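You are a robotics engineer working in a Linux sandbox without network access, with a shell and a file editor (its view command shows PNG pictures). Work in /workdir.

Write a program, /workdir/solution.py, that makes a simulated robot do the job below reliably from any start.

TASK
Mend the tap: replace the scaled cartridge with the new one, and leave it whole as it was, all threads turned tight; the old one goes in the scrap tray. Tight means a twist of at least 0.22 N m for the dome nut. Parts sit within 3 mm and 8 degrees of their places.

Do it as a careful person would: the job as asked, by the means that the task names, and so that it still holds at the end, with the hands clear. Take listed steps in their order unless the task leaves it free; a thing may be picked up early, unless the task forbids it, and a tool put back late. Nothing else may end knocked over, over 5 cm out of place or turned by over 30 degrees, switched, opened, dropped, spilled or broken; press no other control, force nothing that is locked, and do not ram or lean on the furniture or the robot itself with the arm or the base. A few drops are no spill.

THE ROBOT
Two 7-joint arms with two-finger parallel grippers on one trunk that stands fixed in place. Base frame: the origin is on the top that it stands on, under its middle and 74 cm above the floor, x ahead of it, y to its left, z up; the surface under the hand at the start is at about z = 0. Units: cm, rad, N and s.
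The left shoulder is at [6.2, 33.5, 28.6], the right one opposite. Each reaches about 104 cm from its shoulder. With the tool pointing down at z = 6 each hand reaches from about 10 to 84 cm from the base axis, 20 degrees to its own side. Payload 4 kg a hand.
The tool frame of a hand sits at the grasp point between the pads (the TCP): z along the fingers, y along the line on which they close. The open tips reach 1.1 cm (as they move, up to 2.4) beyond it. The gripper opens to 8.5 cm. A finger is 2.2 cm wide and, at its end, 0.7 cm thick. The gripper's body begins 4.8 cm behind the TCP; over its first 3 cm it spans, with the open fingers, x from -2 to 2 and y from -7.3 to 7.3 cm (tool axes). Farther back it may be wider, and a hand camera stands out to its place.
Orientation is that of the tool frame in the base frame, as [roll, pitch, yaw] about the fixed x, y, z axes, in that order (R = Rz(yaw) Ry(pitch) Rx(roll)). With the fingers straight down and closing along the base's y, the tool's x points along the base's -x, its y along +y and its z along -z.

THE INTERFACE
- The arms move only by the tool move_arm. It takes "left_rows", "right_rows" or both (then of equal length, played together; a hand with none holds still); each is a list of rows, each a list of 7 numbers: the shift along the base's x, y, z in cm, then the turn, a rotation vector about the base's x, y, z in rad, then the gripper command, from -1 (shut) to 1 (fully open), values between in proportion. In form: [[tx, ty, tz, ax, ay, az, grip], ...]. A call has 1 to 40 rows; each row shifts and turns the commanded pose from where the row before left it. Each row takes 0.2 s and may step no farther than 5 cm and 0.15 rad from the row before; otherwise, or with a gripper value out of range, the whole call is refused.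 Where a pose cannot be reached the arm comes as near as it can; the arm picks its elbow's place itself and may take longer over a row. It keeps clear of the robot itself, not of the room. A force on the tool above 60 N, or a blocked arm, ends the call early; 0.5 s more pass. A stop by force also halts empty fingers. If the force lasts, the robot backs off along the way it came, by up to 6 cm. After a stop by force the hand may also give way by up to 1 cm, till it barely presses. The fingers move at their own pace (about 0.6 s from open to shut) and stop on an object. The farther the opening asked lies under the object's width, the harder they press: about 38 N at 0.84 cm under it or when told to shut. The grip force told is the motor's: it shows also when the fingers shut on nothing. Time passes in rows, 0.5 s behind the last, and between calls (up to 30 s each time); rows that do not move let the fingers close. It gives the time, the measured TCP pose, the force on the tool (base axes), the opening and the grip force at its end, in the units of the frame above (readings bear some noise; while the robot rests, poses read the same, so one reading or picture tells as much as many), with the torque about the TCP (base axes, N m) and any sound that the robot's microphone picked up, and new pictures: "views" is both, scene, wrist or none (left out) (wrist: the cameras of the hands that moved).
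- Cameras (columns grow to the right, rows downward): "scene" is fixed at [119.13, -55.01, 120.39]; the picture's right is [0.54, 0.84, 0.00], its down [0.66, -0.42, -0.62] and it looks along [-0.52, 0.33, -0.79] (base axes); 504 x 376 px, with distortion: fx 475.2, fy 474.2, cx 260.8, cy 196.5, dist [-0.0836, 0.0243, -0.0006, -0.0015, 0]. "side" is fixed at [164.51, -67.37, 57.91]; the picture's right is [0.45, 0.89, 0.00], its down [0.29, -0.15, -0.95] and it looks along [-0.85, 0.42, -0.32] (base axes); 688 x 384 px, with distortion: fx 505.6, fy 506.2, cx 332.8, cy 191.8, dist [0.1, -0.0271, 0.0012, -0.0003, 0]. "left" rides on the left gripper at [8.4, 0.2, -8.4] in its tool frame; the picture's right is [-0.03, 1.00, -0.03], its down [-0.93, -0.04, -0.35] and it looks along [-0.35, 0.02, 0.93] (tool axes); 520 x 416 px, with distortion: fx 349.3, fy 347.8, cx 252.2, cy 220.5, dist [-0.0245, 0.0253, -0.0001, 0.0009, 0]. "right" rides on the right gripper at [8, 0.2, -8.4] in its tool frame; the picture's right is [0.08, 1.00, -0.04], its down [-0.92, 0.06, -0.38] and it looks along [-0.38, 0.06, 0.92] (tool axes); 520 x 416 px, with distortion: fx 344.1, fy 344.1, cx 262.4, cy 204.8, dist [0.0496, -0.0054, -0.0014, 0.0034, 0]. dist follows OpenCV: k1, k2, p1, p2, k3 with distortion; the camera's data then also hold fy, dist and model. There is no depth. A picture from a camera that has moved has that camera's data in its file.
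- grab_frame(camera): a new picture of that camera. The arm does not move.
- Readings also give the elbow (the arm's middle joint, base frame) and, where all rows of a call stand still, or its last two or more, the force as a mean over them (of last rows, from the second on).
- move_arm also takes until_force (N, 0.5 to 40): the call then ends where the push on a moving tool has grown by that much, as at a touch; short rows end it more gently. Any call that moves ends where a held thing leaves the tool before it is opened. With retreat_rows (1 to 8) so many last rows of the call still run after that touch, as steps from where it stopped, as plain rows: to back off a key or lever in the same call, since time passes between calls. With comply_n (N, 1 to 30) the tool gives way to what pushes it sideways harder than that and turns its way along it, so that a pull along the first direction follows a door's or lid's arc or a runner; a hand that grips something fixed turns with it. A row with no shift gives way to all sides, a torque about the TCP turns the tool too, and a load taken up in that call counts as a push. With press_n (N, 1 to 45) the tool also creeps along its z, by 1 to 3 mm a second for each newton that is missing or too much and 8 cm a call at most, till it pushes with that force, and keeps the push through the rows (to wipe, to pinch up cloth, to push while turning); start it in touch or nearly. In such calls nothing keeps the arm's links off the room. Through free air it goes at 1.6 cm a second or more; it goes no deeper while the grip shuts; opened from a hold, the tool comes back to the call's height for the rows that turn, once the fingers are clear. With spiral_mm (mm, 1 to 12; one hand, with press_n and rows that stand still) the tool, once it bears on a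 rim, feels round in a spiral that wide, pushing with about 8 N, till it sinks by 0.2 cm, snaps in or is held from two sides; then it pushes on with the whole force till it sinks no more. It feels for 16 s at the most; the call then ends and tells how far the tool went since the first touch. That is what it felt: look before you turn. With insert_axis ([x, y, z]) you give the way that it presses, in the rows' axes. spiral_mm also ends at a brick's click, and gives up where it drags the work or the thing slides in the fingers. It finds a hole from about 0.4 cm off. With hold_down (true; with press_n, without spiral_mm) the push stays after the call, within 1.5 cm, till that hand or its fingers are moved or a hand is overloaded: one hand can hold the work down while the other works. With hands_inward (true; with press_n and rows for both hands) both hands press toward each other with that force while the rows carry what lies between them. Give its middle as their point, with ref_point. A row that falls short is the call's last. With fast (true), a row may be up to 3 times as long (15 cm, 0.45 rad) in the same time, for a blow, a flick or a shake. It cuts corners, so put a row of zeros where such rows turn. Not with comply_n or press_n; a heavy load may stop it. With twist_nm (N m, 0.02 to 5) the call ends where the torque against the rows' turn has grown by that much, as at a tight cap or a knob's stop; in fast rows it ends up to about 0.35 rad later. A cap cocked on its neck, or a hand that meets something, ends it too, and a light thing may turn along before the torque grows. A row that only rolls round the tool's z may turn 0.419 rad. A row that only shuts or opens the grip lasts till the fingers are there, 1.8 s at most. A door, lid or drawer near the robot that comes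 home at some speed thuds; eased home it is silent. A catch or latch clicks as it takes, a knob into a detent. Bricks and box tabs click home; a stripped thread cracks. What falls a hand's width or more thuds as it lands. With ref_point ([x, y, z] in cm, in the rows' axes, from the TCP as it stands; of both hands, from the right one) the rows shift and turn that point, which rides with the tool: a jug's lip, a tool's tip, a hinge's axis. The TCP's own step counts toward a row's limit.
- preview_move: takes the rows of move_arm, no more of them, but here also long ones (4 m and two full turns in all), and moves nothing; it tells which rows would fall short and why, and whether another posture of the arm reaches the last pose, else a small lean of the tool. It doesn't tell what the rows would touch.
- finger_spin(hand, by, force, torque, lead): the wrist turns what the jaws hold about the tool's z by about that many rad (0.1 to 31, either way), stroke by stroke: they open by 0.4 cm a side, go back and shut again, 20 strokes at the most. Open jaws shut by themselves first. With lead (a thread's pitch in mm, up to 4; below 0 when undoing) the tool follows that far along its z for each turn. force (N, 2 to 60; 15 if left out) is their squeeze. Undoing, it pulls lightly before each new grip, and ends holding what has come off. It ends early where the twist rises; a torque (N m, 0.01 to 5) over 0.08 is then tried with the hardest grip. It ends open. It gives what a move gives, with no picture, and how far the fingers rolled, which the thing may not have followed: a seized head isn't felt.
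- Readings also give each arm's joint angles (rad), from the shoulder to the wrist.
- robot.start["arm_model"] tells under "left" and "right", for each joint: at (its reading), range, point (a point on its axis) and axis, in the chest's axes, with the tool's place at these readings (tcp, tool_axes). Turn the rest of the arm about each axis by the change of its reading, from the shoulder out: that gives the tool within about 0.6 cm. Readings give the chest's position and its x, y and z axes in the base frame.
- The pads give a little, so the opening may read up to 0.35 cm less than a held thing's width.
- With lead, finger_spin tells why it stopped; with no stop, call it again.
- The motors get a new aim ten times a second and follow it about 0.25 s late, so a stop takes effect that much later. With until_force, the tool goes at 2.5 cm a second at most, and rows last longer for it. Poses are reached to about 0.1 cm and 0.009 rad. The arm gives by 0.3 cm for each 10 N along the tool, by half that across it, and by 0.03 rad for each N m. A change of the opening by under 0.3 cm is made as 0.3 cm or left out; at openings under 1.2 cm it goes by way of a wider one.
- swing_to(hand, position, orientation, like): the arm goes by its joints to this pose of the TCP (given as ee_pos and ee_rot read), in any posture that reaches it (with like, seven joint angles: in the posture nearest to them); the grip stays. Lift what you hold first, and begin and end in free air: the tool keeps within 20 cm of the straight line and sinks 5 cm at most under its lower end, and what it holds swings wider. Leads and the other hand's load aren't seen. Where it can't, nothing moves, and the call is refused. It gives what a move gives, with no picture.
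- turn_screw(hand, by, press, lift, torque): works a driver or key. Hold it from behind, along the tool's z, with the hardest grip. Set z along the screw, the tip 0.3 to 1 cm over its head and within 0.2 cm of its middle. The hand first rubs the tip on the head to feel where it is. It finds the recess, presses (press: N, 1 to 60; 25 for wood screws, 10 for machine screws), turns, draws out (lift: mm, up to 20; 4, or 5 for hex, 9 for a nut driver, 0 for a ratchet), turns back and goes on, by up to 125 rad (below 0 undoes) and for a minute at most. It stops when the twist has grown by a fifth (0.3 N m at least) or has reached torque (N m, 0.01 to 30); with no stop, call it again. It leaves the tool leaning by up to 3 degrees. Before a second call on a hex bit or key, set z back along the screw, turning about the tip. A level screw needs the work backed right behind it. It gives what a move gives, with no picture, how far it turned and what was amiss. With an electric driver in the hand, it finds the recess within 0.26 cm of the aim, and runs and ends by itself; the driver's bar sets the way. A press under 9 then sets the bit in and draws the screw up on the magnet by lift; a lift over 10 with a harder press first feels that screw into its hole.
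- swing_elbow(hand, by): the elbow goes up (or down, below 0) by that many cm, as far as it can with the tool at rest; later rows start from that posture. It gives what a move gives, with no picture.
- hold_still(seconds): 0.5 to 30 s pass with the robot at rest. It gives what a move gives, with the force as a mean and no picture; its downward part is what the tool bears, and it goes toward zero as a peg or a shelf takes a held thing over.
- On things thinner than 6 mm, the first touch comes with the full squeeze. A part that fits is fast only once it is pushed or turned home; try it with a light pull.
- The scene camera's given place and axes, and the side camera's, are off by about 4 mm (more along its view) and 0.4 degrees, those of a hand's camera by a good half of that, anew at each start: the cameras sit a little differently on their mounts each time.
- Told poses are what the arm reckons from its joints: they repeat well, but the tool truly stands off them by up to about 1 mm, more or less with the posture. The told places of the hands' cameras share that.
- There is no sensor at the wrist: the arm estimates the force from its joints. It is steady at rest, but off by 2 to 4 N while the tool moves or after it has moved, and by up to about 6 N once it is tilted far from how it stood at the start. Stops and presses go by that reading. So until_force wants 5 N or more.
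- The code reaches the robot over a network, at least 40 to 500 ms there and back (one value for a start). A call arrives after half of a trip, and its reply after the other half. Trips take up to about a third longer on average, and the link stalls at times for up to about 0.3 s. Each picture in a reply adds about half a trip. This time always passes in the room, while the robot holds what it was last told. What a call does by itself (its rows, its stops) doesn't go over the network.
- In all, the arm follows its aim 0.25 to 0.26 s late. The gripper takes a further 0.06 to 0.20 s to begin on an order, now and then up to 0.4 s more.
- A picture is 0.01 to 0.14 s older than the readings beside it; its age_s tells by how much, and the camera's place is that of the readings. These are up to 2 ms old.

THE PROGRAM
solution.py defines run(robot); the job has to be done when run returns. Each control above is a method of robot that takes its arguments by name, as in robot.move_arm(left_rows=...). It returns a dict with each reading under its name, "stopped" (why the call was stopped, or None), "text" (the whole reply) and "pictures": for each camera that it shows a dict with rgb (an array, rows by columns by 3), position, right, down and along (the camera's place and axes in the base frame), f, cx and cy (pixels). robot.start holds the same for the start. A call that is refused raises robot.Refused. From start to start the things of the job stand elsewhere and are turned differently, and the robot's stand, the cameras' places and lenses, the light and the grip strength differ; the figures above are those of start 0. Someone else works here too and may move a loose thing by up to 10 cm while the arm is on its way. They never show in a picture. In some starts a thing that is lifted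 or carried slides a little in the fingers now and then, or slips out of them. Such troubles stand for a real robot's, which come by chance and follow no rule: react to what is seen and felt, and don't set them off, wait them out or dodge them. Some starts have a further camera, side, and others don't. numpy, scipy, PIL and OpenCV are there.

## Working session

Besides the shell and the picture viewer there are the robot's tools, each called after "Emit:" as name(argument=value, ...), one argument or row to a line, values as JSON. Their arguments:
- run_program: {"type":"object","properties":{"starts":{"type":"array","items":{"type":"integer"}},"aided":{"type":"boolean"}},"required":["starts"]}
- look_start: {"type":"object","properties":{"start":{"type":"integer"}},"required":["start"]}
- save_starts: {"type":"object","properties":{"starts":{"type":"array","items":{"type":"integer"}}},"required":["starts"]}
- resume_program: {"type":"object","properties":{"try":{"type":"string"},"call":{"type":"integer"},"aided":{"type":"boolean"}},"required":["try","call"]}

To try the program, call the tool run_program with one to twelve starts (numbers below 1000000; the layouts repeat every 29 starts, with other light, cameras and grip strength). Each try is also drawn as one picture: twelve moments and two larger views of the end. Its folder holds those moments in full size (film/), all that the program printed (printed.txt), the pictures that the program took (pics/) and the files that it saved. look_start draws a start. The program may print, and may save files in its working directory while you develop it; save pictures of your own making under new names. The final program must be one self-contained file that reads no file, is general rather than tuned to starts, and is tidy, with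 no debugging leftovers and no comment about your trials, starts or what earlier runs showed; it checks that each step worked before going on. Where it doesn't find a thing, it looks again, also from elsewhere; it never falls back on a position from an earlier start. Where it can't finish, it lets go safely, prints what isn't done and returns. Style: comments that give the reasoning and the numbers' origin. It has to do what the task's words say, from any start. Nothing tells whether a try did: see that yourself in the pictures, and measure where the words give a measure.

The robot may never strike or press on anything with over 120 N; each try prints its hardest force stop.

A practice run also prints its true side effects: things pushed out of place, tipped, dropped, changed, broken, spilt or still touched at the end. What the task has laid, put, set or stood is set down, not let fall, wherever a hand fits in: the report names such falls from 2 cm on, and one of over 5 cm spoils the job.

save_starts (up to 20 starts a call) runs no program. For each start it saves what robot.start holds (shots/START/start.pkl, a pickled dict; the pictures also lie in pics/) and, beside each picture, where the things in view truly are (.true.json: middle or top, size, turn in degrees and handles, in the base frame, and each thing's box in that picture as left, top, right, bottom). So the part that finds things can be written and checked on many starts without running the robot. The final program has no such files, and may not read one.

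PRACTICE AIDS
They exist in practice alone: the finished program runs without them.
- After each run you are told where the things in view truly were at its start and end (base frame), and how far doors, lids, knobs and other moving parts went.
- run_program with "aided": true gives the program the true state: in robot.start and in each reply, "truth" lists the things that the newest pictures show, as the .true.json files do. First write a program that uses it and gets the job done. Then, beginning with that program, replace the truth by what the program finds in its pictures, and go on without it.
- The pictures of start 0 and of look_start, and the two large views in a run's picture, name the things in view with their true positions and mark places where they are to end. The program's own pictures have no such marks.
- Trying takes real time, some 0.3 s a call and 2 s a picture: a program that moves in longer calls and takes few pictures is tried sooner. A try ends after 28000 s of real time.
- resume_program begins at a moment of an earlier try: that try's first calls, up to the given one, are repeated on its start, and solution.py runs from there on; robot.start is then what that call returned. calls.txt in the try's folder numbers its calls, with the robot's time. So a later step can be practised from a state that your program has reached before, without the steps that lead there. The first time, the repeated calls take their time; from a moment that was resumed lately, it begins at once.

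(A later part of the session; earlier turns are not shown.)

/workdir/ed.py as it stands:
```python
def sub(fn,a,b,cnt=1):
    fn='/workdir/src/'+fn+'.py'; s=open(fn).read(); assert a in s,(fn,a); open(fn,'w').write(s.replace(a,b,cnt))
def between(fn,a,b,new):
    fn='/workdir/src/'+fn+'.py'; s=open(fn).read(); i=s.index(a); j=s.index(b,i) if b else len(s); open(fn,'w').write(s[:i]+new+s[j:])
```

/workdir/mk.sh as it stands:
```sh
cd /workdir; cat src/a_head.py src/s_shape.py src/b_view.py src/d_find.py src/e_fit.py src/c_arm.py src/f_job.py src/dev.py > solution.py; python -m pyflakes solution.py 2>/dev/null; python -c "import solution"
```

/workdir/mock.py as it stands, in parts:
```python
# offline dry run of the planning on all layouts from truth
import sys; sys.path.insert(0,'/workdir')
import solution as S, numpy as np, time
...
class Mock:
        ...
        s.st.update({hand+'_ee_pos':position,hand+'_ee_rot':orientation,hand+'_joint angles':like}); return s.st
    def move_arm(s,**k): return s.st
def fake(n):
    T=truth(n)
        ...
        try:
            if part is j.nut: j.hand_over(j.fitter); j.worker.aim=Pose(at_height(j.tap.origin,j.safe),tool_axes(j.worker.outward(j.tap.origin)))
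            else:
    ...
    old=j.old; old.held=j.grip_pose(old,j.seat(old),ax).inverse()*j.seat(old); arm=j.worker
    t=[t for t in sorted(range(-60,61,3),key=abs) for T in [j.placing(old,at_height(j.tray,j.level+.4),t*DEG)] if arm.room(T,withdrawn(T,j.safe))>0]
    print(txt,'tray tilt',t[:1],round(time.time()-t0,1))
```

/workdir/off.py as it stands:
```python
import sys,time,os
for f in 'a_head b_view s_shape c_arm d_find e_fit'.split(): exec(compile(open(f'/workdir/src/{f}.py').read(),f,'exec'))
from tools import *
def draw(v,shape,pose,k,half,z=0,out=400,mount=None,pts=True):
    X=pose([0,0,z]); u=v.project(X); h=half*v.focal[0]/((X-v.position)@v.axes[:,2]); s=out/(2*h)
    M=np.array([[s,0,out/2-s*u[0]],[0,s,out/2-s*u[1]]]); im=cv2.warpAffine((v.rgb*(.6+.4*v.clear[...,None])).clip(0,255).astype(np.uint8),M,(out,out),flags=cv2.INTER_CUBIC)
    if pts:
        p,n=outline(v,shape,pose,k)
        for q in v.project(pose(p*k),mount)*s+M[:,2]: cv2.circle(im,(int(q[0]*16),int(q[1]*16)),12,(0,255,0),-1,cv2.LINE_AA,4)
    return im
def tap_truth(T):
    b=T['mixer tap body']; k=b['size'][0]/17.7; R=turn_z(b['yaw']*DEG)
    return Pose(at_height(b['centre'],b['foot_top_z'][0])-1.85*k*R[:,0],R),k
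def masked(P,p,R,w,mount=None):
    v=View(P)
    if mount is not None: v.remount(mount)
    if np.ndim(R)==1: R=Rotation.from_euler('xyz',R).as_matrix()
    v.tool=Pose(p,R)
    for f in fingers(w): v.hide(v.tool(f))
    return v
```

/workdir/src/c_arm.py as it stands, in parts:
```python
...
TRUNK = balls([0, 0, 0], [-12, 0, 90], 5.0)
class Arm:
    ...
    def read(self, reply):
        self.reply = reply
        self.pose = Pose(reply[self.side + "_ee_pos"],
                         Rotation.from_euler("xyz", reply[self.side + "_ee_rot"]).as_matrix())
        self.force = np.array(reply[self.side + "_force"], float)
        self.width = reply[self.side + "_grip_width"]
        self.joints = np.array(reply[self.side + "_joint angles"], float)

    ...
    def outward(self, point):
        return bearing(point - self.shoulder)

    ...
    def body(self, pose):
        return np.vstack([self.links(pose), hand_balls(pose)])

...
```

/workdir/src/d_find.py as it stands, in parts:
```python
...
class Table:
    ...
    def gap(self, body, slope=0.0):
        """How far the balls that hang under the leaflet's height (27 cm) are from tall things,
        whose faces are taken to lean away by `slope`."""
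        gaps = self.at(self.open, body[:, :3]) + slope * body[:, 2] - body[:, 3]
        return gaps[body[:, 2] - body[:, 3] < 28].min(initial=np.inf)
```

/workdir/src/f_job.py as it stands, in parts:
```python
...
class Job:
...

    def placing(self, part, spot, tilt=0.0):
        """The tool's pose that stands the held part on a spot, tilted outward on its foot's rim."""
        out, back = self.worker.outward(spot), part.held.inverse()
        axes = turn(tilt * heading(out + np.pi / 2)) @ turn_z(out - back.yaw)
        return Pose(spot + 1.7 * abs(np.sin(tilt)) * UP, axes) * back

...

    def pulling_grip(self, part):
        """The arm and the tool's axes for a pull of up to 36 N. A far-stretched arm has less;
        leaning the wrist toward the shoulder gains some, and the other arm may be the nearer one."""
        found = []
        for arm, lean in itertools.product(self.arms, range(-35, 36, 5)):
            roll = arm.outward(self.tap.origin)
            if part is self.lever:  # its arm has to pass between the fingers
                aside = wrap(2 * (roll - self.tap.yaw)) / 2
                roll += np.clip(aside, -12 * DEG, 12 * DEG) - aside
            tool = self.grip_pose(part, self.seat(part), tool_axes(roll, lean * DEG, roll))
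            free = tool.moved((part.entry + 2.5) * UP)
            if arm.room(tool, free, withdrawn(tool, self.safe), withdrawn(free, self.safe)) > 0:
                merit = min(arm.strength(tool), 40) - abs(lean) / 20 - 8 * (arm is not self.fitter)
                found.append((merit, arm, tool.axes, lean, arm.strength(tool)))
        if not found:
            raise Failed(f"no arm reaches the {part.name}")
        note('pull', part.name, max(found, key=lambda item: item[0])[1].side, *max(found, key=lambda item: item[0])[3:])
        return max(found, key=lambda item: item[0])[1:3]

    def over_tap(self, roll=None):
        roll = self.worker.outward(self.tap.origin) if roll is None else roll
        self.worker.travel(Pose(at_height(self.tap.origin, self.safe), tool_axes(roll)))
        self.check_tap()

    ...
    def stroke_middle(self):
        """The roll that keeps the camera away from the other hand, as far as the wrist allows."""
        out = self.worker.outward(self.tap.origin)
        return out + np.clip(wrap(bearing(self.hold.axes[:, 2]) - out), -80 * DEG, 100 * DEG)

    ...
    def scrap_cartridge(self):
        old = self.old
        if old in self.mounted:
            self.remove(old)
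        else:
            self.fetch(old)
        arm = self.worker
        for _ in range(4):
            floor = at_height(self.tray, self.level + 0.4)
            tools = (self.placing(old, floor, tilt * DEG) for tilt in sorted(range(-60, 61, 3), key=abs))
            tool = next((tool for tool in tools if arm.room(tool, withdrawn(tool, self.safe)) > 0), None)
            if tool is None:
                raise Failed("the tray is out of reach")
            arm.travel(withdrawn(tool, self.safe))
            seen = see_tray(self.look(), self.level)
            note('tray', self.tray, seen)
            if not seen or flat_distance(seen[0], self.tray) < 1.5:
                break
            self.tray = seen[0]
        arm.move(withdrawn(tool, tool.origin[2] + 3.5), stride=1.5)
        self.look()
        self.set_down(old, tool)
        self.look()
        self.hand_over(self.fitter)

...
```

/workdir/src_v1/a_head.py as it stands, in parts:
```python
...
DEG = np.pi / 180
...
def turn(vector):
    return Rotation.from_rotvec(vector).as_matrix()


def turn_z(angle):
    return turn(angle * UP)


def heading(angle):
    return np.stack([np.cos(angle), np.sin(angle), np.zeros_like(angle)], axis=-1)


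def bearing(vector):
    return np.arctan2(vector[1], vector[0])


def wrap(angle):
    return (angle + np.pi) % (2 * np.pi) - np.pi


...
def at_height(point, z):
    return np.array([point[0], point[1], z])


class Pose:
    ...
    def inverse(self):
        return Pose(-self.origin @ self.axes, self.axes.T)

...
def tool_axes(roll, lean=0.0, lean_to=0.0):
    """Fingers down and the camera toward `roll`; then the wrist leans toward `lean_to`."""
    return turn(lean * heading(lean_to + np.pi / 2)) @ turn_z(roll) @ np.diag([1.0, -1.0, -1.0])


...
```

```bash
cd /workdir && python - <<'EOF'
import sys; sys.path.insert(0,'/workdir')
from ed import *
sub('f_job','''    def placing(self, part, spot, tilt=0.0):
        """The tool's pose that stands the held part on a spot, tilted outward on its foot's rim."""
        out, back = self.worker.outward(spot), part.held.inverse()
        axes = turn(tilt * heading(out + np.pi / 2)) @ turn_z(out - back.yaw)
''','''    def placing(self, part, spot, tilt=0.0, roll=0.0):
        """The tool's pose that stands the held part on a spot, tilted outward on its foot's rim."""
        out, back = self.worker.outward(spot), part.held.inverse()
        axes = turn(tilt * heading(out + np.pi / 2)) @ turn_z(out + roll - back.yaw)
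''')
sub('f_job','''            tools = (self.placing(old, floor, tilt * DEG) for tilt in sorted(range(-60, 61, 3), key=abs))
''','''            tools = (self.placing(old, floor, tilt * DEG, roll * DEG)
                     for tilt in sorted(range(-60, 61, 3), key=abs) for roll in (0, 90, -90, 140, -140))
''')
sub('f_job','''            roll = arm.outward(self.tap.origin)
            if part is self.lever:  # its arm has to pass between the fingers
                aside = wrap(2 * (roll - self.tap.yaw)) / 2
                roll += np.clip(aside, -12 * DEG, 12 * DEG) - aside
''','''            roll = arm.outward(self.tap.origin)
            if part is self.lever:  # its arm has to pass between the fingers
                aside = wrap(2 * (roll - self.tap.yaw)) / 2
                roll += np.clip(aside, -12 * DEG, 12 * DEG) * (lean != 0) - aside
            elif lean == 0:
                roll = self.averted(arm)
''')
sub('f_job','''        roll = self.worker.outward(self.tap.origin) if roll is None else roll
''','''        roll = self.averted(self.worker) if roll is None else roll
''')
sub('f_job','''    def pulling_grip(self, part):''','''    def averted(self, arm):
        """The roll over the tap that turns an arm's camera away from the other shoulder."""
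        out = arm.outward(self.tap.origin)
        away = bearing(self.tap.origin - arm.shoulder * [1, -1, 1])
        return out + np.clip(wrap(away - out), -100 * DEG, 100 * DEG)

    def pulling_grip(self, part):''')
sub('f_job','-80 * DEG, 100 * DEG)','-100 * DEG, 100 * DEG)')
s=open('mock.py').read()
s=s.replace("    def move_arm(s,**k): return s.st","    def move_arm(s,**k): return s.st\n    swing_elbow=move_arm").replace("t=[t for t in sorted(range(-60,61,3),key=abs) for T in [j.placing(old,at_height(j.tray,j.level+.4),t*DEG)]","t=[(t,r,round(gap(arm.body(T),TRUNK))) for t in sorted(range(-60,61,3),key=abs) for r in (0,90,-90,140,-140) for T in [j.placing(old,at_height(j.tray,j.level+.4),t*DEG,r*DEG)]").replace("tool_axes(j.worker.outward(j.tap.origin))","tool_axes(j.averted(j.worker))")
open('mock.py','w').write(s)
EOF
sh mk.sh; python mock.py
```

```text
0 r r54 | r lean -25 F35 phi 55 cl 7.7 phi 55 cl 6.1 | r lean -20 F33 phi 55 cl 7.1 tray tilt [(0, 0, 24)] 1.1
1 l r39 | l lean 0 F55 phi 235 cl 4.9 phi 225 cl 6.5 | l lean 0 F55 phi 225 cl 6.5 tray tilt [(15, 0, 24)] 1.3
2 l r38 | l lean 0 F56 phi 240 cl 5.3 phi 210 cl 6.3 | l lean 0 F55 phi 210 cl 6.3 tray tilt [(18, 0, 24)] 1.4
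3 l r44 | l lean 0 F42 phi 110 cl 6.6 phi 110 cl 6.2 | l lean 0 F42 phi 110 cl 6.2 tray tilt [(9, 0, 21)] 0.6
4 l r56 | l lean -25 F33 phi 115 cl 7.8 phi 115 cl 6.1 | l lean -25 F33 phi 115 cl 8.3 tray tilt [(0, 90, 13)] 0.6
5 l r60 | l lean -25 F27 phi 100 cl 6.8 phi 100 cl 5.8 | l lean -25 F27 phi 100 cl 7.1 tray tilt [(0, 90, 16)] 0.6
6 l r48 | l lean -15 F41 phi 105 cl 6.7 phi 105 cl 5.9 | l lean -15 F40 phi 105 cl 6.9 tray tilt [(0, 140, 17)] 0.6
7 l r35 | l lean 0 F65 phi 65 cl 6.3 phi 65 cl 5.8 | l lean 0 F64 phi 65 cl 5.8 tray tilt [(15, 0, 15)] 0.6
8 l r48 | l lean -15 F40 phi 110 cl 6.7 phi 110 cl 6.1 | l lean -15 F40 phi 110 cl 6.9 tray tilt [(0, 90, 13)] 0.6
9 l r48 | l lean -15 F40 phi 120 cl 6.2 phi 125 cl 6.2 | l lean -15 F40 phi 120 cl 6.4 tray tilt [(0, 90, 14)] 0.6
10 l r45 | l lean 0 F40 phi 240 cl 5.4 phi 235 cl 6.4 | l lean -5 F42 phi 215 cl 2.9 tray tilt [(15, 140, 21)] 1.1
11 l r45 | l lean 0 F40 phi 75 cl 6.4 phi 75 cl 5.8 | l lean -5 F42 phi 75 cl 6.6 tray tilt [(0, 90, 16)] 0.6
12 l r51 | l lean -30 F40 phi 195 cl 9.1 phi 195 cl 6.2 | l lean -20 F37 phi 195 cl 6.4 tray tilt [(0, 140, 13)] 0.9
13 l r44 | l lean 0 F43 phi 110 cl 6.5 phi 110 cl 6.3 | l lean 0 F43 phi 110 cl 6.3 tray tilt [(0, 0, 17)] 0.6
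14 l r56 | l lean -25 F32 phi 105 cl 8.0 phi 105 cl 6.2 | l lean -25 F31 phi 105 cl 8.4 tray tilt [(0, 90, 12)] 0.6
15 l r60 | l lean -25 F27 phi 100 cl 7.8 phi 100 cl 6.1 | l lean -25 F27 phi 100 cl 8.1 tray tilt [(0, 90, 14)] 0.6
16 l r50 | l lean -20 F39 phi 100 cl 7.4 phi 100 cl 6.0 | l lean -20 F39 phi 100 cl 7.6 tray tilt [(0, 90, 11)] 0.6
17 l r67 | r lean 5 F159 phi 60 cl 6.4 phi 245 cl 6.4 | r lean 10 F145 phi 60 cl 5.8 tray tilt [(0, 90, 24)] 0.9
18 l r41 | l lean 0 F50 phi 235 cl 4.9 phi 210 cl 6.5 | l lean 0 F50 phi 210 cl 6.5 tray tilt [(18, 0, 24)] 1.3
19 l r26 | l lean 0 F102 phi 65 cl 6.2 phi 65 cl 5.8 | l lean 0 F101 phi 65 cl 5.8 tray tilt [(18, 0, 11)] 0.7
20 l r48 | l lean -15 F41 phi 95 cl 7.3 phi 70 cl 5.9 | l lean -15 F41 phi 70 cl 6.5 tray tilt [(0, 90, 15)] 0.6
21 l r56 | r lean 0 F90 phi 305 cl 4.9 phi 210 cl 6.4 | r lean 0 F89 phi 305 cl 6.4 tray tilt [(0, 0, 11)] 0.9
22 l r34 | l lean 0 F68 phi 75 cl 6.5 phi 75 cl 5.9 | l lean 0 F67 phi 75 cl 5.9 tray tilt [(9, 0, 12)] 0.6
23 l r38 | l lean 0 F56 phi 240 cl 5.3 phi 215 cl 6.4 | l lean 0 F55 phi 215 cl 6.4 tray tilt [(12, 0, 24)] 1.3
24 l r32 | l lean 0 F74 phi 235 cl 4.9 phi 215 cl 6.5 | l lean 0 F73 phi 215 cl 6.5 tray tilt [(15, 0, 24)] 1.5
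25 l r35 | l lean 0 F64 phi 110 cl 6.4 phi 110 cl 6.1 | l lean 0 F63 phi 110 cl 6.1 tray tilt [(12, 0, 21)] 0.6
26 l r54 | l lean -25 F35 phi 90 cl 7.5 phi 80 cl 5.9 | l lean -20 F33 phi 90 cl 7.2 tray tilt [(0, 90, 13)] 0.5
27 l r53 | l lean -25 F37 phi 210 cl 7.9 phi 210 cl 6.1 | l lean -20 F35 phi 210 cl 6.8 tray tilt [(0, 90, 10)] 0.8
28 l r58 | l lean -25 F30 phi 100 cl 7.4 phi 95 cl 6.0 | l lean -25 F29 phi 100 cl 7.7 tray tilt [(0, 90, 10)] 0.6
```

Emit:
run_program(
  starts=[0,1,2,3,4,5,7,12,15,17,19,21],
  aided=true,
)

```text
start 0: the program ran to its end; ended at 2131 s after 1081 calls; force stops 0; side effects: none; picture: runs/026_start0/film.png
truly, at the start (base frame, cm): mixer tap body middle [59.0, -16.0, 5.4], turned 19.0 degrees; new cartridge middle [39.5, -16.4, 3.2], turned -15.0 degrees; dome nut middle [57.3, -16.6, 11.0], turned -52.0 degrees; tap lever middle [59.9, -15.7, 14.0], turned 19.0 degrees; scrap tray top [81.8, -3.4, 0.4], turned 16.0 degrees; mixer tap leaflet middle [45.0, 24.6, 13.3], turned 5.0 degrees
truly, at the end (base frame, cm): mixer tap body middle [54.8, -18.2, 5.4], turned -168.0 degrees; new cartridge middle [56.5, -17.9, 11.1], turned -168.0 degrees; dome nut middle [56.6, -17.8, 10.8], turned -170.0 degrees; tap lever middle [34.0, 0.5, 1.2], turned 51.0 degrees; scaled cartridge middle [82.2, -3.5, 3.6], turned 24.0 degrees; scrap tray top [81.8, -3.4, 0.4], turned 16.0 degrees; scrap tray middle [81.8, -3.4, 1.1], turned 16.0 degrees; mixer tap leaflet middle [45.0, 24.6, 13.3], turned 5.0 degrees
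Trouble with 'tighten the dome nut': the tap is not where it was
Trouble with 'tighten the dome nut': the tap is not where it was
Trouble with 'tighten the dome nut': the tap is not where it was
Not done: tighten the dome nut; fit the lever
calls 1081 pics 92 cpu 14

start 1: the program ran to its end; ended at 994 s after 512 calls; force stops 0; side effects: none; picture: runs/026_start1/film.png
truly, at the start (base frame, cm): mixer tap body middle [27.7, 2.6, 5.1], turned 71.0 degrees; new cartridge middle [13.0, -14.5, 2.7], turned 90.0 degrees; dome nut middle [27.1, 0.7, 11.1], turned -84.0 degrees; tap lever middle [28.0, 3.6, 14.4], turned 71.0 degrees; scaled cartridge middle [27.1, 0.9, 11.3], turned 71.0 degrees; scrap tray top [22.5, 36.4, -0.3], turned 52.0 degrees; scrap tray middle [22.5, 36.4, 0.3], turned 52.0 degrees
truly, at the end (base frame, cm): mixer tap body middle [27.2, 1.9, 5.1], turned 73.0 degrees; new cartridge middle [26.7, 0.1, 11.3], turned 72.0 degrees; dome nut middle [26.6, 0.0, 11.0], turned 62.0 degrees; tap lever middle [27.4, 2.9, 14.4], turned 75.0 degrees; scaled cartridge middle [23.9, 37.0, 3.1], turned 44.0 degrees; scrap tray top [22.5, 36.4, -0.3], turned 52.0 degrees
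The tap is mended.
calls 512 pics 58 cpu 10

start 2: the program ran to its end; ended at 787 s after 468 calls; force stops 0; side effects: none; picture: runs/026_start2/film.png
truly, at the start (base frame, cm): mixer tap body middle [29.3, 4.3, 4.8], turned 88.0 degrees; new cartridge middle [16.2, -15.2, 2.6], turned 72.0 degrees; dome nut middle [29.2, 2.4, 10.3], turned -140.0 degrees; tap lever middle [29.3, 5.2, 13.3], turned 88.0 degrees; scrap tray top [21.4, 34.8, -0.2], turned 69.0 degrees; scrap tray middle [21.4, 34.8, 0.6], turned 69.0 degrees
truly, at the end (base frame, cm): mixer tap body middle [29.3, 4.3, 4.8], turned 88.0 degrees; new cartridge middle [29.2, 2.5, 10.5], turned 88.0 degrees; dome nut middle [29.2, 2.4, 10.2], turned -14.0 degrees; tap lever middle [29.5, 5.2, 13.3], turned 84.0 degrees; scaled cartridge middle [22.2, 34.8, 3.0], turned 38.0 degrees; scrap tray top [21.4, 34.8, -0.2], turned 69.0 degrees
The tap is mended.
calls 468 pics 48 cpu 8

start 3: the program ran to its end; ended at 996 s after 519 calls; force stops 0; side effects: none; picture: runs/026_start3/film.png
truly, at the start (base frame, cm): mixer tap body middle [47.6, 24.6, 4.9], turned -177.0 degrees; new cartridge middle [72.2, 21.9, 2.6], turned 148.0 degrees; dome nut middle [49.5, 24.7, 10.6], turned -58.0 degrees; tap lever middle [46.6, 24.6, 13.7], turned -177.0 degrees; scrap tray top [23.8, 20.6, -0.2], turned 175.0 degrees; mixer tap leaflet middle [53.4, -14.1, 12.6], turned -175.0 degrees; scrap tray middle [23.8, 20.6, 0.5], turned 175.0 degrees
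truly, at the end (base frame, cm): mixer tap body middle [47.6, 24.3, 4.9], turned -179.0 degrees; new cartridge middle [49.4, 24.3, 10.8], turned 176.0 degrees; dome nut middle [49.5, 24.3, 10.5], turned 146.0 degrees; tap lever middle [46.7, 24.3, 13.7], turned 179.0 degrees; scaled cartridge middle [24.2, 20.6, 3.1], turned 4.0 degrees; scrap tray top [23.8, 20.6, -0.2], turned 175.0 degrees; baby muslin middle [19.3, -71.3, 13.4], its own corners [[31.9, -56.3, 13.4], [4.2, -58.7, 13.5], [7.2, -85.9, 13.4], [33.9, -83.9, 13.5]], 100% lying open; ironing board middle [16.3, -71.6, -30.8], turned -175.0 degrees
Trouble with 'tighten the dome nut': the left arm fell short: stopped in row 5 (left hand): the held thing left the tool; the commanded pose is now the measured one
The tap is mended.
calls 519 pics 49 cpu 8

start 4: the program ran to its end; ended at 978 s after 495 calls; force stops 0; side effects: none; picture: runs/026_start4/film.png
truly, at the start (base frame, cm): mixer tap body middle [56.3, 14.3, 5.2], turned 169.0 degrees; new cartridge middle [76.4, -1.7, 3.0], turned -175.0 degrees; dome nut middle [58.1, 14.0, 10.8], turned -123.0 degrees; tap lever middle [55.3, 14.5, 13.9], turned 169.0 degrees; scaled cartridge middle [58.0, 14.0, 11.0], turned 169.0 degrees; scrap tray top [28.6, 7.4, 0.2], turned 133.0 degrees; mixer tap leaflet middle [42.9, -30.9, 13.0], turned 174.0 degrees; scrap tray middle [28.6, 7.4, 1.0], turned 133.0 degrees
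truly, at the end (base frame, cm): mixer tap body middle [56.4, 14.1, 5.2], turned 168.0 degrees; new cartridge middle [58.1, 13.7, 11.0], turned 168.0 degrees; dome nut middle [58.2, 13.7, 10.7], turned -176.0 degrees; tap lever middle [55.4, 14.3, 13.9], turned 168.0 degrees; scaled cartridge middle [28.8, 7.6, 3.4], turned -129.0 degrees; scrap tray top [28.6, 7.4, 0.2], turned 133.0 degrees; baby muslin middle [-5.3, -73.5, 13.8], its own corners [[11.7, -63.7, 13.8], [-15.2, -56.5, 13.9], [-21.6, -83.2, 13.8], [4.3, -90.3, 13.9]], 100% lying open
Trouble with 'take the lever off': the left arm fell short: stopped in row 12 (left hand): the held thing left the tool; the commanded pose is now the measured one
Trouble with 'fit the new cartridge': the left arm was stopped: stopped (left hand): the held thing left the tool; the commanded pose is now the measured one
The tap is mended.
calls 495 pics 52 cpu 8

start 5: the program ran to its end; ended at 526 s after 308 calls; force stops 0; side effects: mixer body is still touched; mixer scaled is still touched; picture: runs/026_start5/film.png
truly, at the start (base frame, cm): mixer tap body middle [62.1, 18.2, 5.3], turned 166.0 degrees; new cartridge middle [76.7, 1.2, 3.1], turned 177.0 degrees; dome nut middle [63.9, 17.8, 10.7], turned 166.0 degrees; tap lever middle [61.2, 18.5, 13.8], turned 166.0 degrees; scrap tray top [30.0, 13.5, 0.4], turned 169.0 degrees; scrap tray middle [30.0, 13.5, 1.0], turned 169.0 degrees; mixer tap leaflet middle [52.3, -30.8, 13.2], turned -179.0 degrees
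truly, at the end (base frame, cm): mixer tap body middle [62.2, 18.3, 5.3], turned 166.0 degrees; new cartridge middle [76.7, 1.2, 3.1], turned 177.0 degrees; dome nut middle [48.9, 2.9, 1.3], turned -133.0 degrees; tap lever middle [22.8, -2.2, 1.1], turned 116.0 degrees; scaled cartridge middle [63.7, 18.0, 13.2], turned 166.0 degrees; scrap tray top [30.0, 13.5, 0.4], turned 169.0 degrees; scrap tray middle [30.0, 13.5, 1.0], turned 169.0 degrees; mixer tap leaflet middle [52.3, -30.8, 13.2], turned -179.0 degrees
Trouble with 'put the old cartridge in the tray': the left arm fell short: stopped in row 16 (left hand): the held thing left the tool; the commanded pose is now the measured one
Trouble with 'put the old cartridge in the tray': the tap is not where it was
Trouble with 'put the old cartridge in the tray': the jaws shut to 3.2 cm, which is not the old cartridge
Not done: put the old cartridge in the tray; fit the new cartridge; tighten the dome nut; fit the lever
calls 308 pics 34 cpu 5

start 7: the program ran to its end; ended at 869 s after 498 calls; force stops 0; side effects: none; picture: runs/026_start7/film.png
truly, at the start (base frame, cm): mixer tap body middle [38.9, 38.8, 4.9], turned -151.0 degrees; new cartridge middle [65.6, 34.0, 2.6], turned -142.0 degrees; dome nut middle [40.6, 39.7, 10.8], turned 175.0 degrees; tap lever middle [38.0, 38.3, 13.9], turned -151.0 degrees; scrap tray top [17.1, 20.6, -0.3], turned -169.0 degrees; mixer tap leaflet middle [48.7, -7.5, 12.6], turned -149.0 degrees; scrap tray middle [17.1, 20.6, 0.4], turned -169.0 degrees
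truly, at the end (base frame, cm): mixer tap body middle [39.0, 38.7, 4.9], turned -151.0 degrees; new cartridge middle [40.5, 39.6, 10.9], turned -152.0 degrees; dome nut middle [40.7, 39.7, 10.6], turned -125.0 degrees; tap lever middle [38.2, 38.1, 13.9], turned -148.0 degrees; scaled cartridge middle [17.8, 20.3, 3.0], turned 101.0 degrees; scrap tray top [17.1, 20.6, -0.3], turned -169.0 degrees; baby muslin middle [29.5, -67.8, 13.3], its own corners [[39.5, -50.9, 13.3], [12.5, -57.7, 13.4], [19.8, -84.1, 13.3], [45.9, -77.8, 13.4]], 100% lying open; ironing board middle [26.6, -68.5, -30.8], turned -166.0 degrees
The tap is mended.
calls 498 pics 47 cpu 7

start 12: the program ran to its end; ended at 146 s after 86 calls; force stops 0; side effects: mixer lever is still touched; picture: runs/026_start12/film.png
truly, at the start (base frame, cm): mixer tap body middle [33.8, -8.0, 4.8], turned 91.0 degrees; new cartridge middle [25.2, -27.2, 2.7], turned 87.0 degrees; dome nut middle [33.8, -9.9, 10.4], turned 29.0 degrees; tap lever middle [33.8, -7.1, 13.4], turned 91.0 degrees; scrap tray top [19.4, 15.2, -0.1], turned 115.0 degrees; scrap tray middle [19.4, 15.2, 0.6], turned 115.0 degrees
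truly, at the end (base frame, cm): mixer tap body middle [33.8, -8.0, 4.8], turned 91.0 degrees; new cartridge middle [25.2, -27.2, 2.7], turned 87.0 degrees; dome nut middle [33.8, -9.9, 10.4], turned 29.0 degrees; tap lever middle [33.7, -6.9, 17.7], turned 91.0 degrees; scaled cartridge middle [33.8, -9.8, 10.6], turned 91.0 degrees; scrap tray top [19.4, 15.2, -0.1], turned 115.0 degrees; scrap tray middle [19.4, 15.2, 0.6], turned 115.0 degrees
Trouble with 'take the lever off': there is no free place for the lever
Trouble with 'take the lever off': there is no free place for the lever
Trouble with 'take the lever off': there is no free place for the lever
Not done: take the lever off; take the dome nut off; put the old cartridge in the tray; fit the new cartridge; tighten the dome nut; fit the lever
calls 86 pics 17 cpu 2

start 15: the program ran to its end; ended at 1871 s after 1021 calls; force stops 0; side effects: none; picture: runs/026_start15/film.png
truly, at the start (base frame, cm): mixer tap body middle [63.1, 21.3, 5.0], turned 172.0 degrees; new cartridge middle [77.3, 9.7, 2.6], turned -177.0 degrees; dome nut middle [65.0, 21.0, 10.7], turned -126.0 degrees; tap lever middle [62.1, 21.5, 14.0], turned 172.0 degrees; scrap tray top [28.6, 10.8, -0.3], turned 133.0 degrees; mixer tap leaflet middle [52.3, -24.1, 12.6], turned -174.0 degrees; scrap tray middle [28.6, 10.8, 0.4], turned 133.0 degrees
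truly, at the end (base frame, cm): mixer tap body middle [64.9, 20.0, 5.0], turned -132.0 degrees; new cartridge middle [66.1, 21.3, 11.0], turned -132.0 degrees; dome nut middle [66.2, 21.4, 10.7], turned -133.0 degrees; tap lever middle [42.1, 24.0, 0.5], turned 169.0 degrees; scaled cartridge middle [29.4, 11.4, 3.0], turned -129.0 degrees; scrap tray top [28.6, 10.8, -0.3], turned 133.0 degrees; baby muslin middle [7.4, -72.8, 13.3], its own corners [[22.8, -60.6, 13.3], [-4.9, -57.4, 13.4], [-7.3, -84.6, 13.3], [19.3, -88.0, 13.4]], 100% lying open; ironing board middle [4.5, -72.4, -30.8], turned 174.0 degrees; scrap tray middle [28.6, 10.8, 0.4], turned 133.0 degrees
Trouble with 'tighten the dome nut': the tap is not where it was
Trouble with 'tighten the dome nut': the tap is not where it was
Trouble with 'tighten the dome nut': the tap is not where it was
Not done: tighten the dome nut; fit the lever
calls 1021 pics 95 cpu 13

start 17: the program ran to its end; ended at 884 s after 448 calls; force stops 0; side effects: none; picture: runs/026_start17/film.png
truly, at the start (base frame, cm): mixer tap body middle [26.5, -30.7, 5.4], turned 13.0 degrees; new cartridge middle [18.7, -20.9, 3.0], turned -9.0 degrees; dome nut middle [24.5, -31.1, 11.1], turned 13.0 degrees; tap lever middle [27.4, -30.5, 14.5], turned 13.0 degrees; scrap tray top [68.1, -9.8, 0.1], turned 12.0 degrees; mixer tap leaflet middle [42.5, 24.2, 13.0], turned 22.0 degrees; scrap tray middle [68.1, -9.8, 0.8], turned 12.0 degrees
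truly, at the end (base frame, cm): mixer tap body middle [26.5, -30.7, 5.4], turned 13.0 degrees; new cartridge middle [24.7, -31.1, 11.4], turned 14.0 degrees; dome nut middle [24.5, -31.1, 11.1], turned -29.0 degrees; tap lever middle [27.4, -30.5, 14.5], turned 12.0 degrees; scaled cartridge middle [68.3, -10.4, 3.5], turned 118.0 degrees; scrap tray top [68.1, -9.8, 0.1], turned 12.0 degrees
The tap is mended.
calls 448 pics 45 cpu 7

start 19: the program ran to its end; ended at 2027 s after 1180 calls; force stops 0; side effects: none; picture: runs/026_start19/film.png
truly, at the start (base frame, cm): mixer tap body middle [30.6, 33.6, 4.6], turned -148.0 degrees; new cartridge middle [58.9, 29.9, 2.4], turned 175.0 degrees; dome nut middle [32.2, 34.5, 10.0], turned -148.0 degrees; tap lever middle [29.8, 33.1, 13.1], turned -148.0 degrees; scrap tray top [13.1, 19.6, -0.3], turned -162.0 degrees; mixer tap leaflet middle [54.5, -8.2, 12.5], turned 180.0 degrees
truly, at the end (base frame, cm): mixer tap body middle [35.2, 32.8, 4.6], turned -22.0 degrees; new cartridge middle [33.7, 33.4, 10.3], turned -20.0 degrees; dome nut middle [33.5, 33.5, 10.0], turned -87.0 degrees; tap lever middle [48.6, 37.1, 0.4], turned -121.0 degrees; scaled cartridge middle [15.1, 19.8, 2.8], turned 91.0 degrees; scrap tray top [13.1, 19.6, -0.3], turned -162.0 degrees; baby muslin middle [22.1, -71.1, 13.3], its own corners [[32.4, -54.4, 13.2], [5.3, -60.7, 13.4], [12.1, -87.2, 13.2], [38.3, -81.4, 13.4]], 100% lying open; scrap tray middle [13.1, 19.6, 0.4], turned -162.0 degrees; ironing board middle [19.2, -71.8, -30.9], turned -167.0 degrees
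Trouble with 'tighten the dome nut': the tap is not where it was
Trouble with 'tighten the dome nut': the left arm fell short: stopped in row 7 (left hand): the held thing left the tool; the commanded pose is now the measured one
Trouble with 'tighten the dome nut': the tap is not where it was
Not done: tighten the dome nut; fit the lever
calls 1180 pics 92 cpu 14

start 21: the program ran to its end; ended at 4 s after 3 calls; force stops 0; side effects: none; picture: runs/026_start21/film.png
truly, at the start (base frame, cm): mixer tap body middle [30.4, -15.6, 5.0], turned 86.0 degrees; new cartridge middle [25.8, -38.4, 2.7], turned 115.0 degrees; dome nut middle [30.3, -17.6, 10.9], turned 162.0 degrees; tap lever middle [30.5, -14.6, 14.3], turned 86.0 degrees; scaled cartridge middle [30.3, -17.4, 11.2], turned 86.0 degrees; scrap tray top [17.4, 10.6, -0.3], turned 64.0 degrees
truly, at the end (base frame, cm): mixer tap body middle [30.4, -15.6, 5.0], turned 86.0 degrees; new cartridge middle [25.8, -38.4, 2.7], turned 115.0 degrees; dome nut middle [30.3, -17.6, 10.9], turned 162.0 degrees; tap lever middle [30.5, -14.6, 14.3], turned 86.0 degrees; scaled cartridge middle [30.3, -17.4, 11.2], turned 86.0 degrees; scrap tray top [17.4, 10.6, -0.3], turned 64.0 degrees
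Trouble with 'find the things': the left arm fell short: out of reach
Trouble with 'find the things': the left arm fell short: out of reach
Trouble with 'find the things': the left arm fell short: out of reach
Not done: find the things; take the lever off; take the dome nut off; put the old cartridge in the tray; fit the new cartridge; tighten the dome nut; fit the lever
calls 3 pics 0 cpu 0
```

```bash
cd /workdir; for s in 0 1 2 3 4 5 7 12 15 17 19; do echo "== $s g=$(grep 'take/jaws' runs/026_start$s/log.txt | grep -o ' g [0-9]*' | tr -d 'g\n')"; grep -E "^## (pull|PULL|HOME|push|put_on|spiral|TROUBLE)" runs/026_start$s/log.txt | cut -c4-70 | tr '\n' ';' | sed 's/cartridge/c/g; s/dome //g'; echo; done
```

```text
== 0 g=  38  38  37  38  38  38  38  37  38
pull lever right -25 35.36;PULL lever 6 11 16 21 25 30 1p;pull old c right -20 33.44;PULL old c 6 14 16 16 11 12 14;put_on new c 2.52;spiral new c 0.15 [0.03, 0.02];push new c False [-0.5, 0.9, 42.3];HOME new c -0.05;put_on nut 0.64;TROUBLE tighten the nut the tap is not where it was;put_on nut 0.56;TROUBLE tighten the nut the tap is not where it was;put_on nut 0.6;TROUBLE tighten the nut the tap is not where it was;
== 1 g=  81  80  82  82  80  81
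pull lever left 0 55.45;PULL lever 8 16 3p 3 4 3 3;pull old c left 0 54.87;PULL old c 10 13 13 12 8 8 9;put_on new c 2.27;spiral new c 0.06 [0.06, -0.03];push new c False [-1.3, 0.3, 47.2];HOME new c -0.01;put_on nut 0.65;HOME nut -0.15;put_on lever 0.27;push lever True [-2.1, 0.6, 44.3];HOME lever -0.01;
== 2 g=  20  20  20  20  20  19
pull lever left 0 55.36;PULL lever 0p 1 1 1 2 1 2;pull old c left 0 54.76;PULL old c 9 13 13 14 14 7 12;put_on new c 0.1;push new c False [-1.4, -0.6, 40.8];HOME new c -0.02;put_on nut 0.62;HOME nut -0.09;put_on lever 0.17;push lever True [0.2, 1.2, 42.8];HOME lever -0.02;
== 3 g=  96  94  96  95  95  95  96
pull lever left 0 42.27;PULL lever 7 3p 3 3 3 2 3;pull old c left 0 41.97;PULL old c 2 3 3 3 0 3 4;put_on new c 0.8;spiral new c 0.07 [-0.08, -0.08];push new c False [-3.1, 0.9, 41.9];HOME new c 0.02;TROUBLE tighten the nut the left arm fell short: stopped in ro;put_on nut 0.71;HOME nut -0.09;put_on lever 1.45;spiral lever 0.19 [-0.08, -0.03];push lever True [-2.9, -0.5, 42.8];HOME lever -0.03;
== 4 g=  96  95  95  96  95  95  94  94
pull lever left -25 32.86;PULL lever 6 15 21 26 0p 2 2;TROUBLE take the lever off the left arm fell short: stopped in row ;pull old c left -20 30.91;PULL old c 5 10 13 14 15 14 14;TROUBLE fit the new c the left arm was stopped: stopped (le;put_on new c 2.22;spiral new c 0.16 [-0.09, 0.03];push new c False [-1.1, -0.3, 44.3];HOME new c 0.0;put_on nut 1.39;spiral nut 0.58 [-0.05, 0.1];HOME nut -0.04;put_on lever 1.62;spiral lever 0.27 [-0.28, -0.06];push lever True [-0.5, -0.6, 45.0];HOME lever -0.02;
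== 5 g=  29  28  29  29
pull lever left -25 27.28;PULL lever 4 2p 2 1 0 1 -0;pull old c left -25 26.99;PULL old c 6 11 10 11 4 7 12;TROUBLE put the old c in the tray the left arm fell short: ;pull old c left -25 26.95;TROUBLE put the old c in the tray the tap is not where it w;pull old c left -25 26.95;TROUBLE put the old c in the tray the jaws shut to 3.2 cm, ;
== 7 g=  80  79  80  80  79  80
pull lever left 0 64.48;PULL lever 5 12 19 26 2p 2 2;pull old c left 0 63.99;PULL old c 6 7 6 7 7 6 10;put_on new c 0.16;push new c False [-2.1, 0.0, 48.0];HOME new c -0.03;put_on nut 1.47;spiral nut 0.7 [-0.16, 0.11];HOME nut -0.18;put_on lever 1.56;spiral lever 0.31 [-0.11, -0.04];push lever True [-2.2, 0.6, 43.4];HOME lever -0.03;
== 12 g=  70
pull lever left -30 39.95;PULL lever 8 0p 3 2 2 2 1;TROUBLE take the lever off there is no free place for the lever;TROUBLE take the lever off there is no free place for the lever;TROUBLE take the lever off there is no free place for the lever;
== 15 g=  22  23  23  23  24  23  23  23  23  23
pull lever left -25 26.76;PULL lever 5 3p 3 2 2 3 3;pull old c left -25 26.63;PULL old c 5 12 16 20 22 23 21;put_on new c 2.59;spiral new c 0.14 [0.03, 0.04];push new c False [-1.8, 0.6, 44.1];HOME new c 0.01;put_on nut 0.57;TROUBLE tighten the nut the tap is not where it was;put_on nut 0.54;TROUBLE tighten the nut the tap is not where it was;put_on nut 0.54;TROUBLE tighten the nut the tap is not where it was;
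== 17 g=  28  27  27  28  28  28
pull lever right 5 161.48;PULL lever 9 19 28 2p 2 3 2;pull old c right 10 145.43;PULL old c 10 10 10 11 10 6 7;put_on new c 2.65;spiral new c 0.15 [0.04, 0.01];push new c False [-1.2, -2.0, 43.0];HOME new c -0.01;put_on nut 0.58;HOME nut 0.01;put_on lever 0.21;push lever True [-2.1, -1.0, 44.0];HOME lever 0.0;
== 19 g=  90  87  90  90  89  89  89  90  88
pull lever left 0 101.99;PULL lever 7 15 3p 2 2 2 3;pull old c left 0 100.72;PULL old c 10 17 18 17 11 13 11;put_on new c 0.18;push new c False [-2.7, -0.2, 45.6];HOME new c 0.0;put_on nut 1.77;spiral nut 0.66 [-0.21, 0.05];TROUBLE tighten the nut the tap is not where it was;put_on nut 1.48;spiral nut 0.35 [-0.37, 0.03];TROUBLE tighten the nut the left arm fell short: stopped in ro;put_on nut 1.39;spiral nut 0.64 [-0.15, 0.07];TROUBLE tighten the nut the tap is not where it was;
```

```bash
cd /workdir && n=$(grep -n "do up 8" runs/026_start0/log.txt | head -1 | cut -d: -f1); sed -n "$((n-2)),$((n+48))p" runs/026_start0/log.txt | sed 's/; the commanded pose is now the measured one//; s#/step##; s/  */ /g; s/, /,/g; s/stopped in row/STOP/; s/(right hand): the torque grew by the amount asked//' | cut -c1-170
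```

```text
360 705.7 fit_nut/screw_on r [57.05,-16.8,12.25] roll 44.0 F [0.0,-2.4,3.1] T -0.07 w 4.93 g 38 
361 709.5 fit_nut/screw_on r [57.06,-16.79,12.21] roll -75.9 F [0.3,0.9,7.7] T 0.12 w 4.93 g 37 [0.5,0.7,0.4,1.5,-0.3,1.0,-1.4] {'twist_nm': 0.5} 
## do up 8 [-0.02,0.01,-0.34]
362 710.6 regrip_nut/move r [57.06,-16.8,12.21] roll -76.0 F [4.9,2.5,0.0] T 0.09 w 4.93 g 37 
363 712.5 regrip_nut/jaws r [57.05,-16.79,12.25] roll -75.9 F [0.2,2.4,-0.6] T 0.05 w 5.83 g 0 
364 716.3 regrip_nut/move r [57.02,-16.72,12.14] roll 44.1 F [-1.9,1.8,-2.1] T 0.01 w 5.83 g 0 [0.2,0.7,-0.2,1.4,0.1,1.0,0.4] 
365 718.3 regrip_nut/jaws r [57.07,-16.77,12.17] roll 43.8 F [1.0,0.4,-2.4] T 0.05 w 4.9 g 38 
## holding [-0.1,-0.1,32.5]
366 719.3 fit_nut/screw_on r [57.07,-16.77,12.17] roll 43.8 F [-0.7,0.2,1.7] T 0.1 w 4.9 g 38 
367 723.2 fit_nut/screw_on r [57.07,-16.8,12.08] roll -76.1 F [0.7,-2.1,5.6] T 0.03 w 4.9 g 38 [0.5,0.7,0.4,1.5,-0.3,1.0,-1.4] {'twist_nm': 0.5} 
## do up 9 [-0.01,0.0,-0.47]
368 724.2 regrip_nut/move r [57.07,-16.8,12.08] roll -76.1 F [2.1,-1.6,0.2] T 0.11 w 4.9 g 38 
369 725.5 regrip_nut/jaws r [57.03,-16.67,12.1] roll -76.1 F [-0.2,2.5,-2.9] T 0.08 w 5.87 g 0 
370 729.3 regrip_nut/move r [57.06,-16.7,12.1] roll 43.9 F [-0.3,-0.9,-2.5] T -0.07 w 5.87 g 0 [0.2,0.7,-0.2,1.4,0.1,1.0,0.4] 
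371 731.3 regrip_nut/jaws r [57.1,-16.74,12.1] roll 44.0 F [4.0,3.1,-1.3] T 0.03 w 4.93 g 38 
## holding [-0.3,0.1,33.0]
372 733.5 screw_on/is_tight r [57.1,-16.74,12.1] roll 36.2 F [1.8,1.6,-2.5] T 0.09 w 4.93 g 38 {'twist_nm': 0.45} 
373 734.5 fit_nut/screw_on r [57.1,-16.74,12.1] roll 36.1 F [-0.3,0.4,3.2] T 0.1 w 4.93 g 38 
374 736.4 fit_nut/screw_on r [57.09,-16.74,12.05] roll 10.2 F [0.7,1.2,-0.2] T 0.06 w 4.82 g 36 [0.3,0.7,-0.0,1.4,0.0,1.0,-0.1] {'twist_nm': 0.5} ['STOP 5 ']
## do up 10 [0.01,0.06,-0.5]
375 737.4 regrip_nut/move r [57.1,-16.75,12.05] roll 10.3 F [1.0,0.2,-2.4] T 0.03 w 4.82 g 36 
376 738.6 regrip_nut/jaws r [57.1,-16.78,12.04] roll 10.3 F [1.0,1.7,-1.9] T 0.08 w 5.87 g 0 
377 740.5 regrip_nut/move r [57.07,-16.83,12.01] roll 44.0 F [-0.6,1.6,-0.9] T 0.11 w 5.87 g 0 
378 742.4 regrip_nut/jaws r [57.05,-16.8,12.04] roll 43.9 F [-2.7,2.2,-0.8] T -0.02 w 4.93 g 37 
## holding [0.1,0.9,0.1]
379 743.9 keep_holding/bear l [51.68,-15.18,5.17] roll 167.1 F [-3.2,3.8,12.7] T -0.02 w 0.0 g 31 
380 745.3 keep_holding/bear l [51.67,-15.17,5.15] roll 167.5 F [-3.8,4.0,19.8] T -0.04 w 0.0 g 30 
381 746.8 keep_holding/bear l [51.64,-15.15,5.13] roll 168.1 F [-2.3,1.9,25.0] T -0.06 w 0.0 g 31 
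382 748.2 keep_holding/bear l [51.62,-15.13,5.12] roll 168.3 F [-4.6,4.5,33.7] T -0.09 w 0.0 g 30 
383 749.5 keep_holding/bear l [51.6,-15.13,5.11] roll 168.5 F [-2.2,2.7,34.5] T -0.09 w 0.0 g 30 
384 750.5 keep_holding/bear l [51.6,-15.11,5.1] roll 169.0 F [0.1,0.1,35.7] T -0.09 w 0.0 g 31 
385 751.6 keep_holding/bear l [51.59,-15.11,5.1] roll 169.0 F [-0.4,0.5,37.2] T -0.1 w 0.0 g 30 
386 754.2 screw_on/is_tight r [57.05,-16.81,12.02] roll 36.2 F [1.4,-1.3,-2.3] T 0.42 w 4.93 g 37 {'twist_nm': 0.45} 
387 755.3 fit_nut/screw_on r [57.06,-16.81,12.01] roll 35.9 F [-4.9,3.4,3.5] T 0.51 w 4.93 g 38 
388 756.6 fit_nut/screw_on r [57.17,-16.74,11.99] roll 27.9 F [-1.7,2.7,-1.8] T -0.01 w 4.9 g 36 [0.2,0.7,-0.1,1.4,0.1,1.0,0.1] {'twist_nm': 0.5} ['STOP 3 ']
## do up 11 [0.09,0.06,-0.56]
389 757.7 regrip_nut/move r [57.19,-16.74,11.99] roll 28.2 F [-0.3,3.8,-0.5] T 0.27 w 4.9 g 35 
390 758.9 regrip_nut/jaws r [57.11,-16.7,11.99] roll 28.2 F [-0.1,0.6,-0.8] T -0.02 w 5.87 g 0 
391 760.4 regrip_nut/move r [57.09,-16.74,12.0] roll 44.6 F [1.1,1.9,-1.3] T -0.01 w 5.87 g 0 
392 762.1 regrip_nut/jaws r [57.12,-16.75,11.99] roll 44.5 F [-1.3,3.9,-2.0] T 0.18 w 4.93 g 38 
## holding [0.1,0.5,1.2]
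393 763.6 keep_holding/bear l [51.63,-15.14,5.09] roll 169.3 F [-2.2,3.1,12.9] T -0.03 w 0.0 g 30 
394 765.0 keep_holding/bear l [51.65,-15.14,5.08] roll 169.8 F [-2.5,2.7,20.0] T -0.03 w 0.0 g 31 
395 766.5 keep_holding/bear l [51.66,-15.14,5.06] roll 170.3 F [-2.5,3.2,26.7] T 0.0 w 0.0 g 30 
396 767.7 keep_holding/bear l [51.65,-15.13,5.05] roll 170.7 F [-5.1,4.6,33.8] T 0.02 w 0.0 g 31 
397 769.0 keep_holding/bear l [51.64,-15.12,5.04] roll 171.2 F [-1.1,1.6,34.5] T -0.02 w 0.0 g 30 
398 770.0 keep_holding/bear l [51.63,-15.12,5.03] roll 171.5 F [-0.1,0.9,36.2] T -0.11 w 0.0 g 30 
399 771.4 screw_on/is_tight r [57.15,-16.8,11.97] roll 44.2 F [2.8,1.3,-2.2] T -0.11 w 4.9 g 37 {'twist_nm': 0.45} ['STOP 3 ']
400 774.0 screw_on/is_tight r [57.22,-16.8,11.95] roll 40.3 F [1.5,0.6,-2.3] T -0.08 w 4.9 g 38 {'twist_nm': 0.45} ['STOP 5 ']
401 776.2 screw_on/is_tight r [57.24,-16.86,11.95] roll 32.6 F [-1.3,2.1,0.3] T 0.42 w 4.9 g 37 {'twist_nm': 0.45} 
402 777.3 fit_nut/screw_on r [57.31,-16.82,11.93] roll 32.5 F [0.0,-0.9,-0.6] T -0.1 w 4.9 g 37 
```

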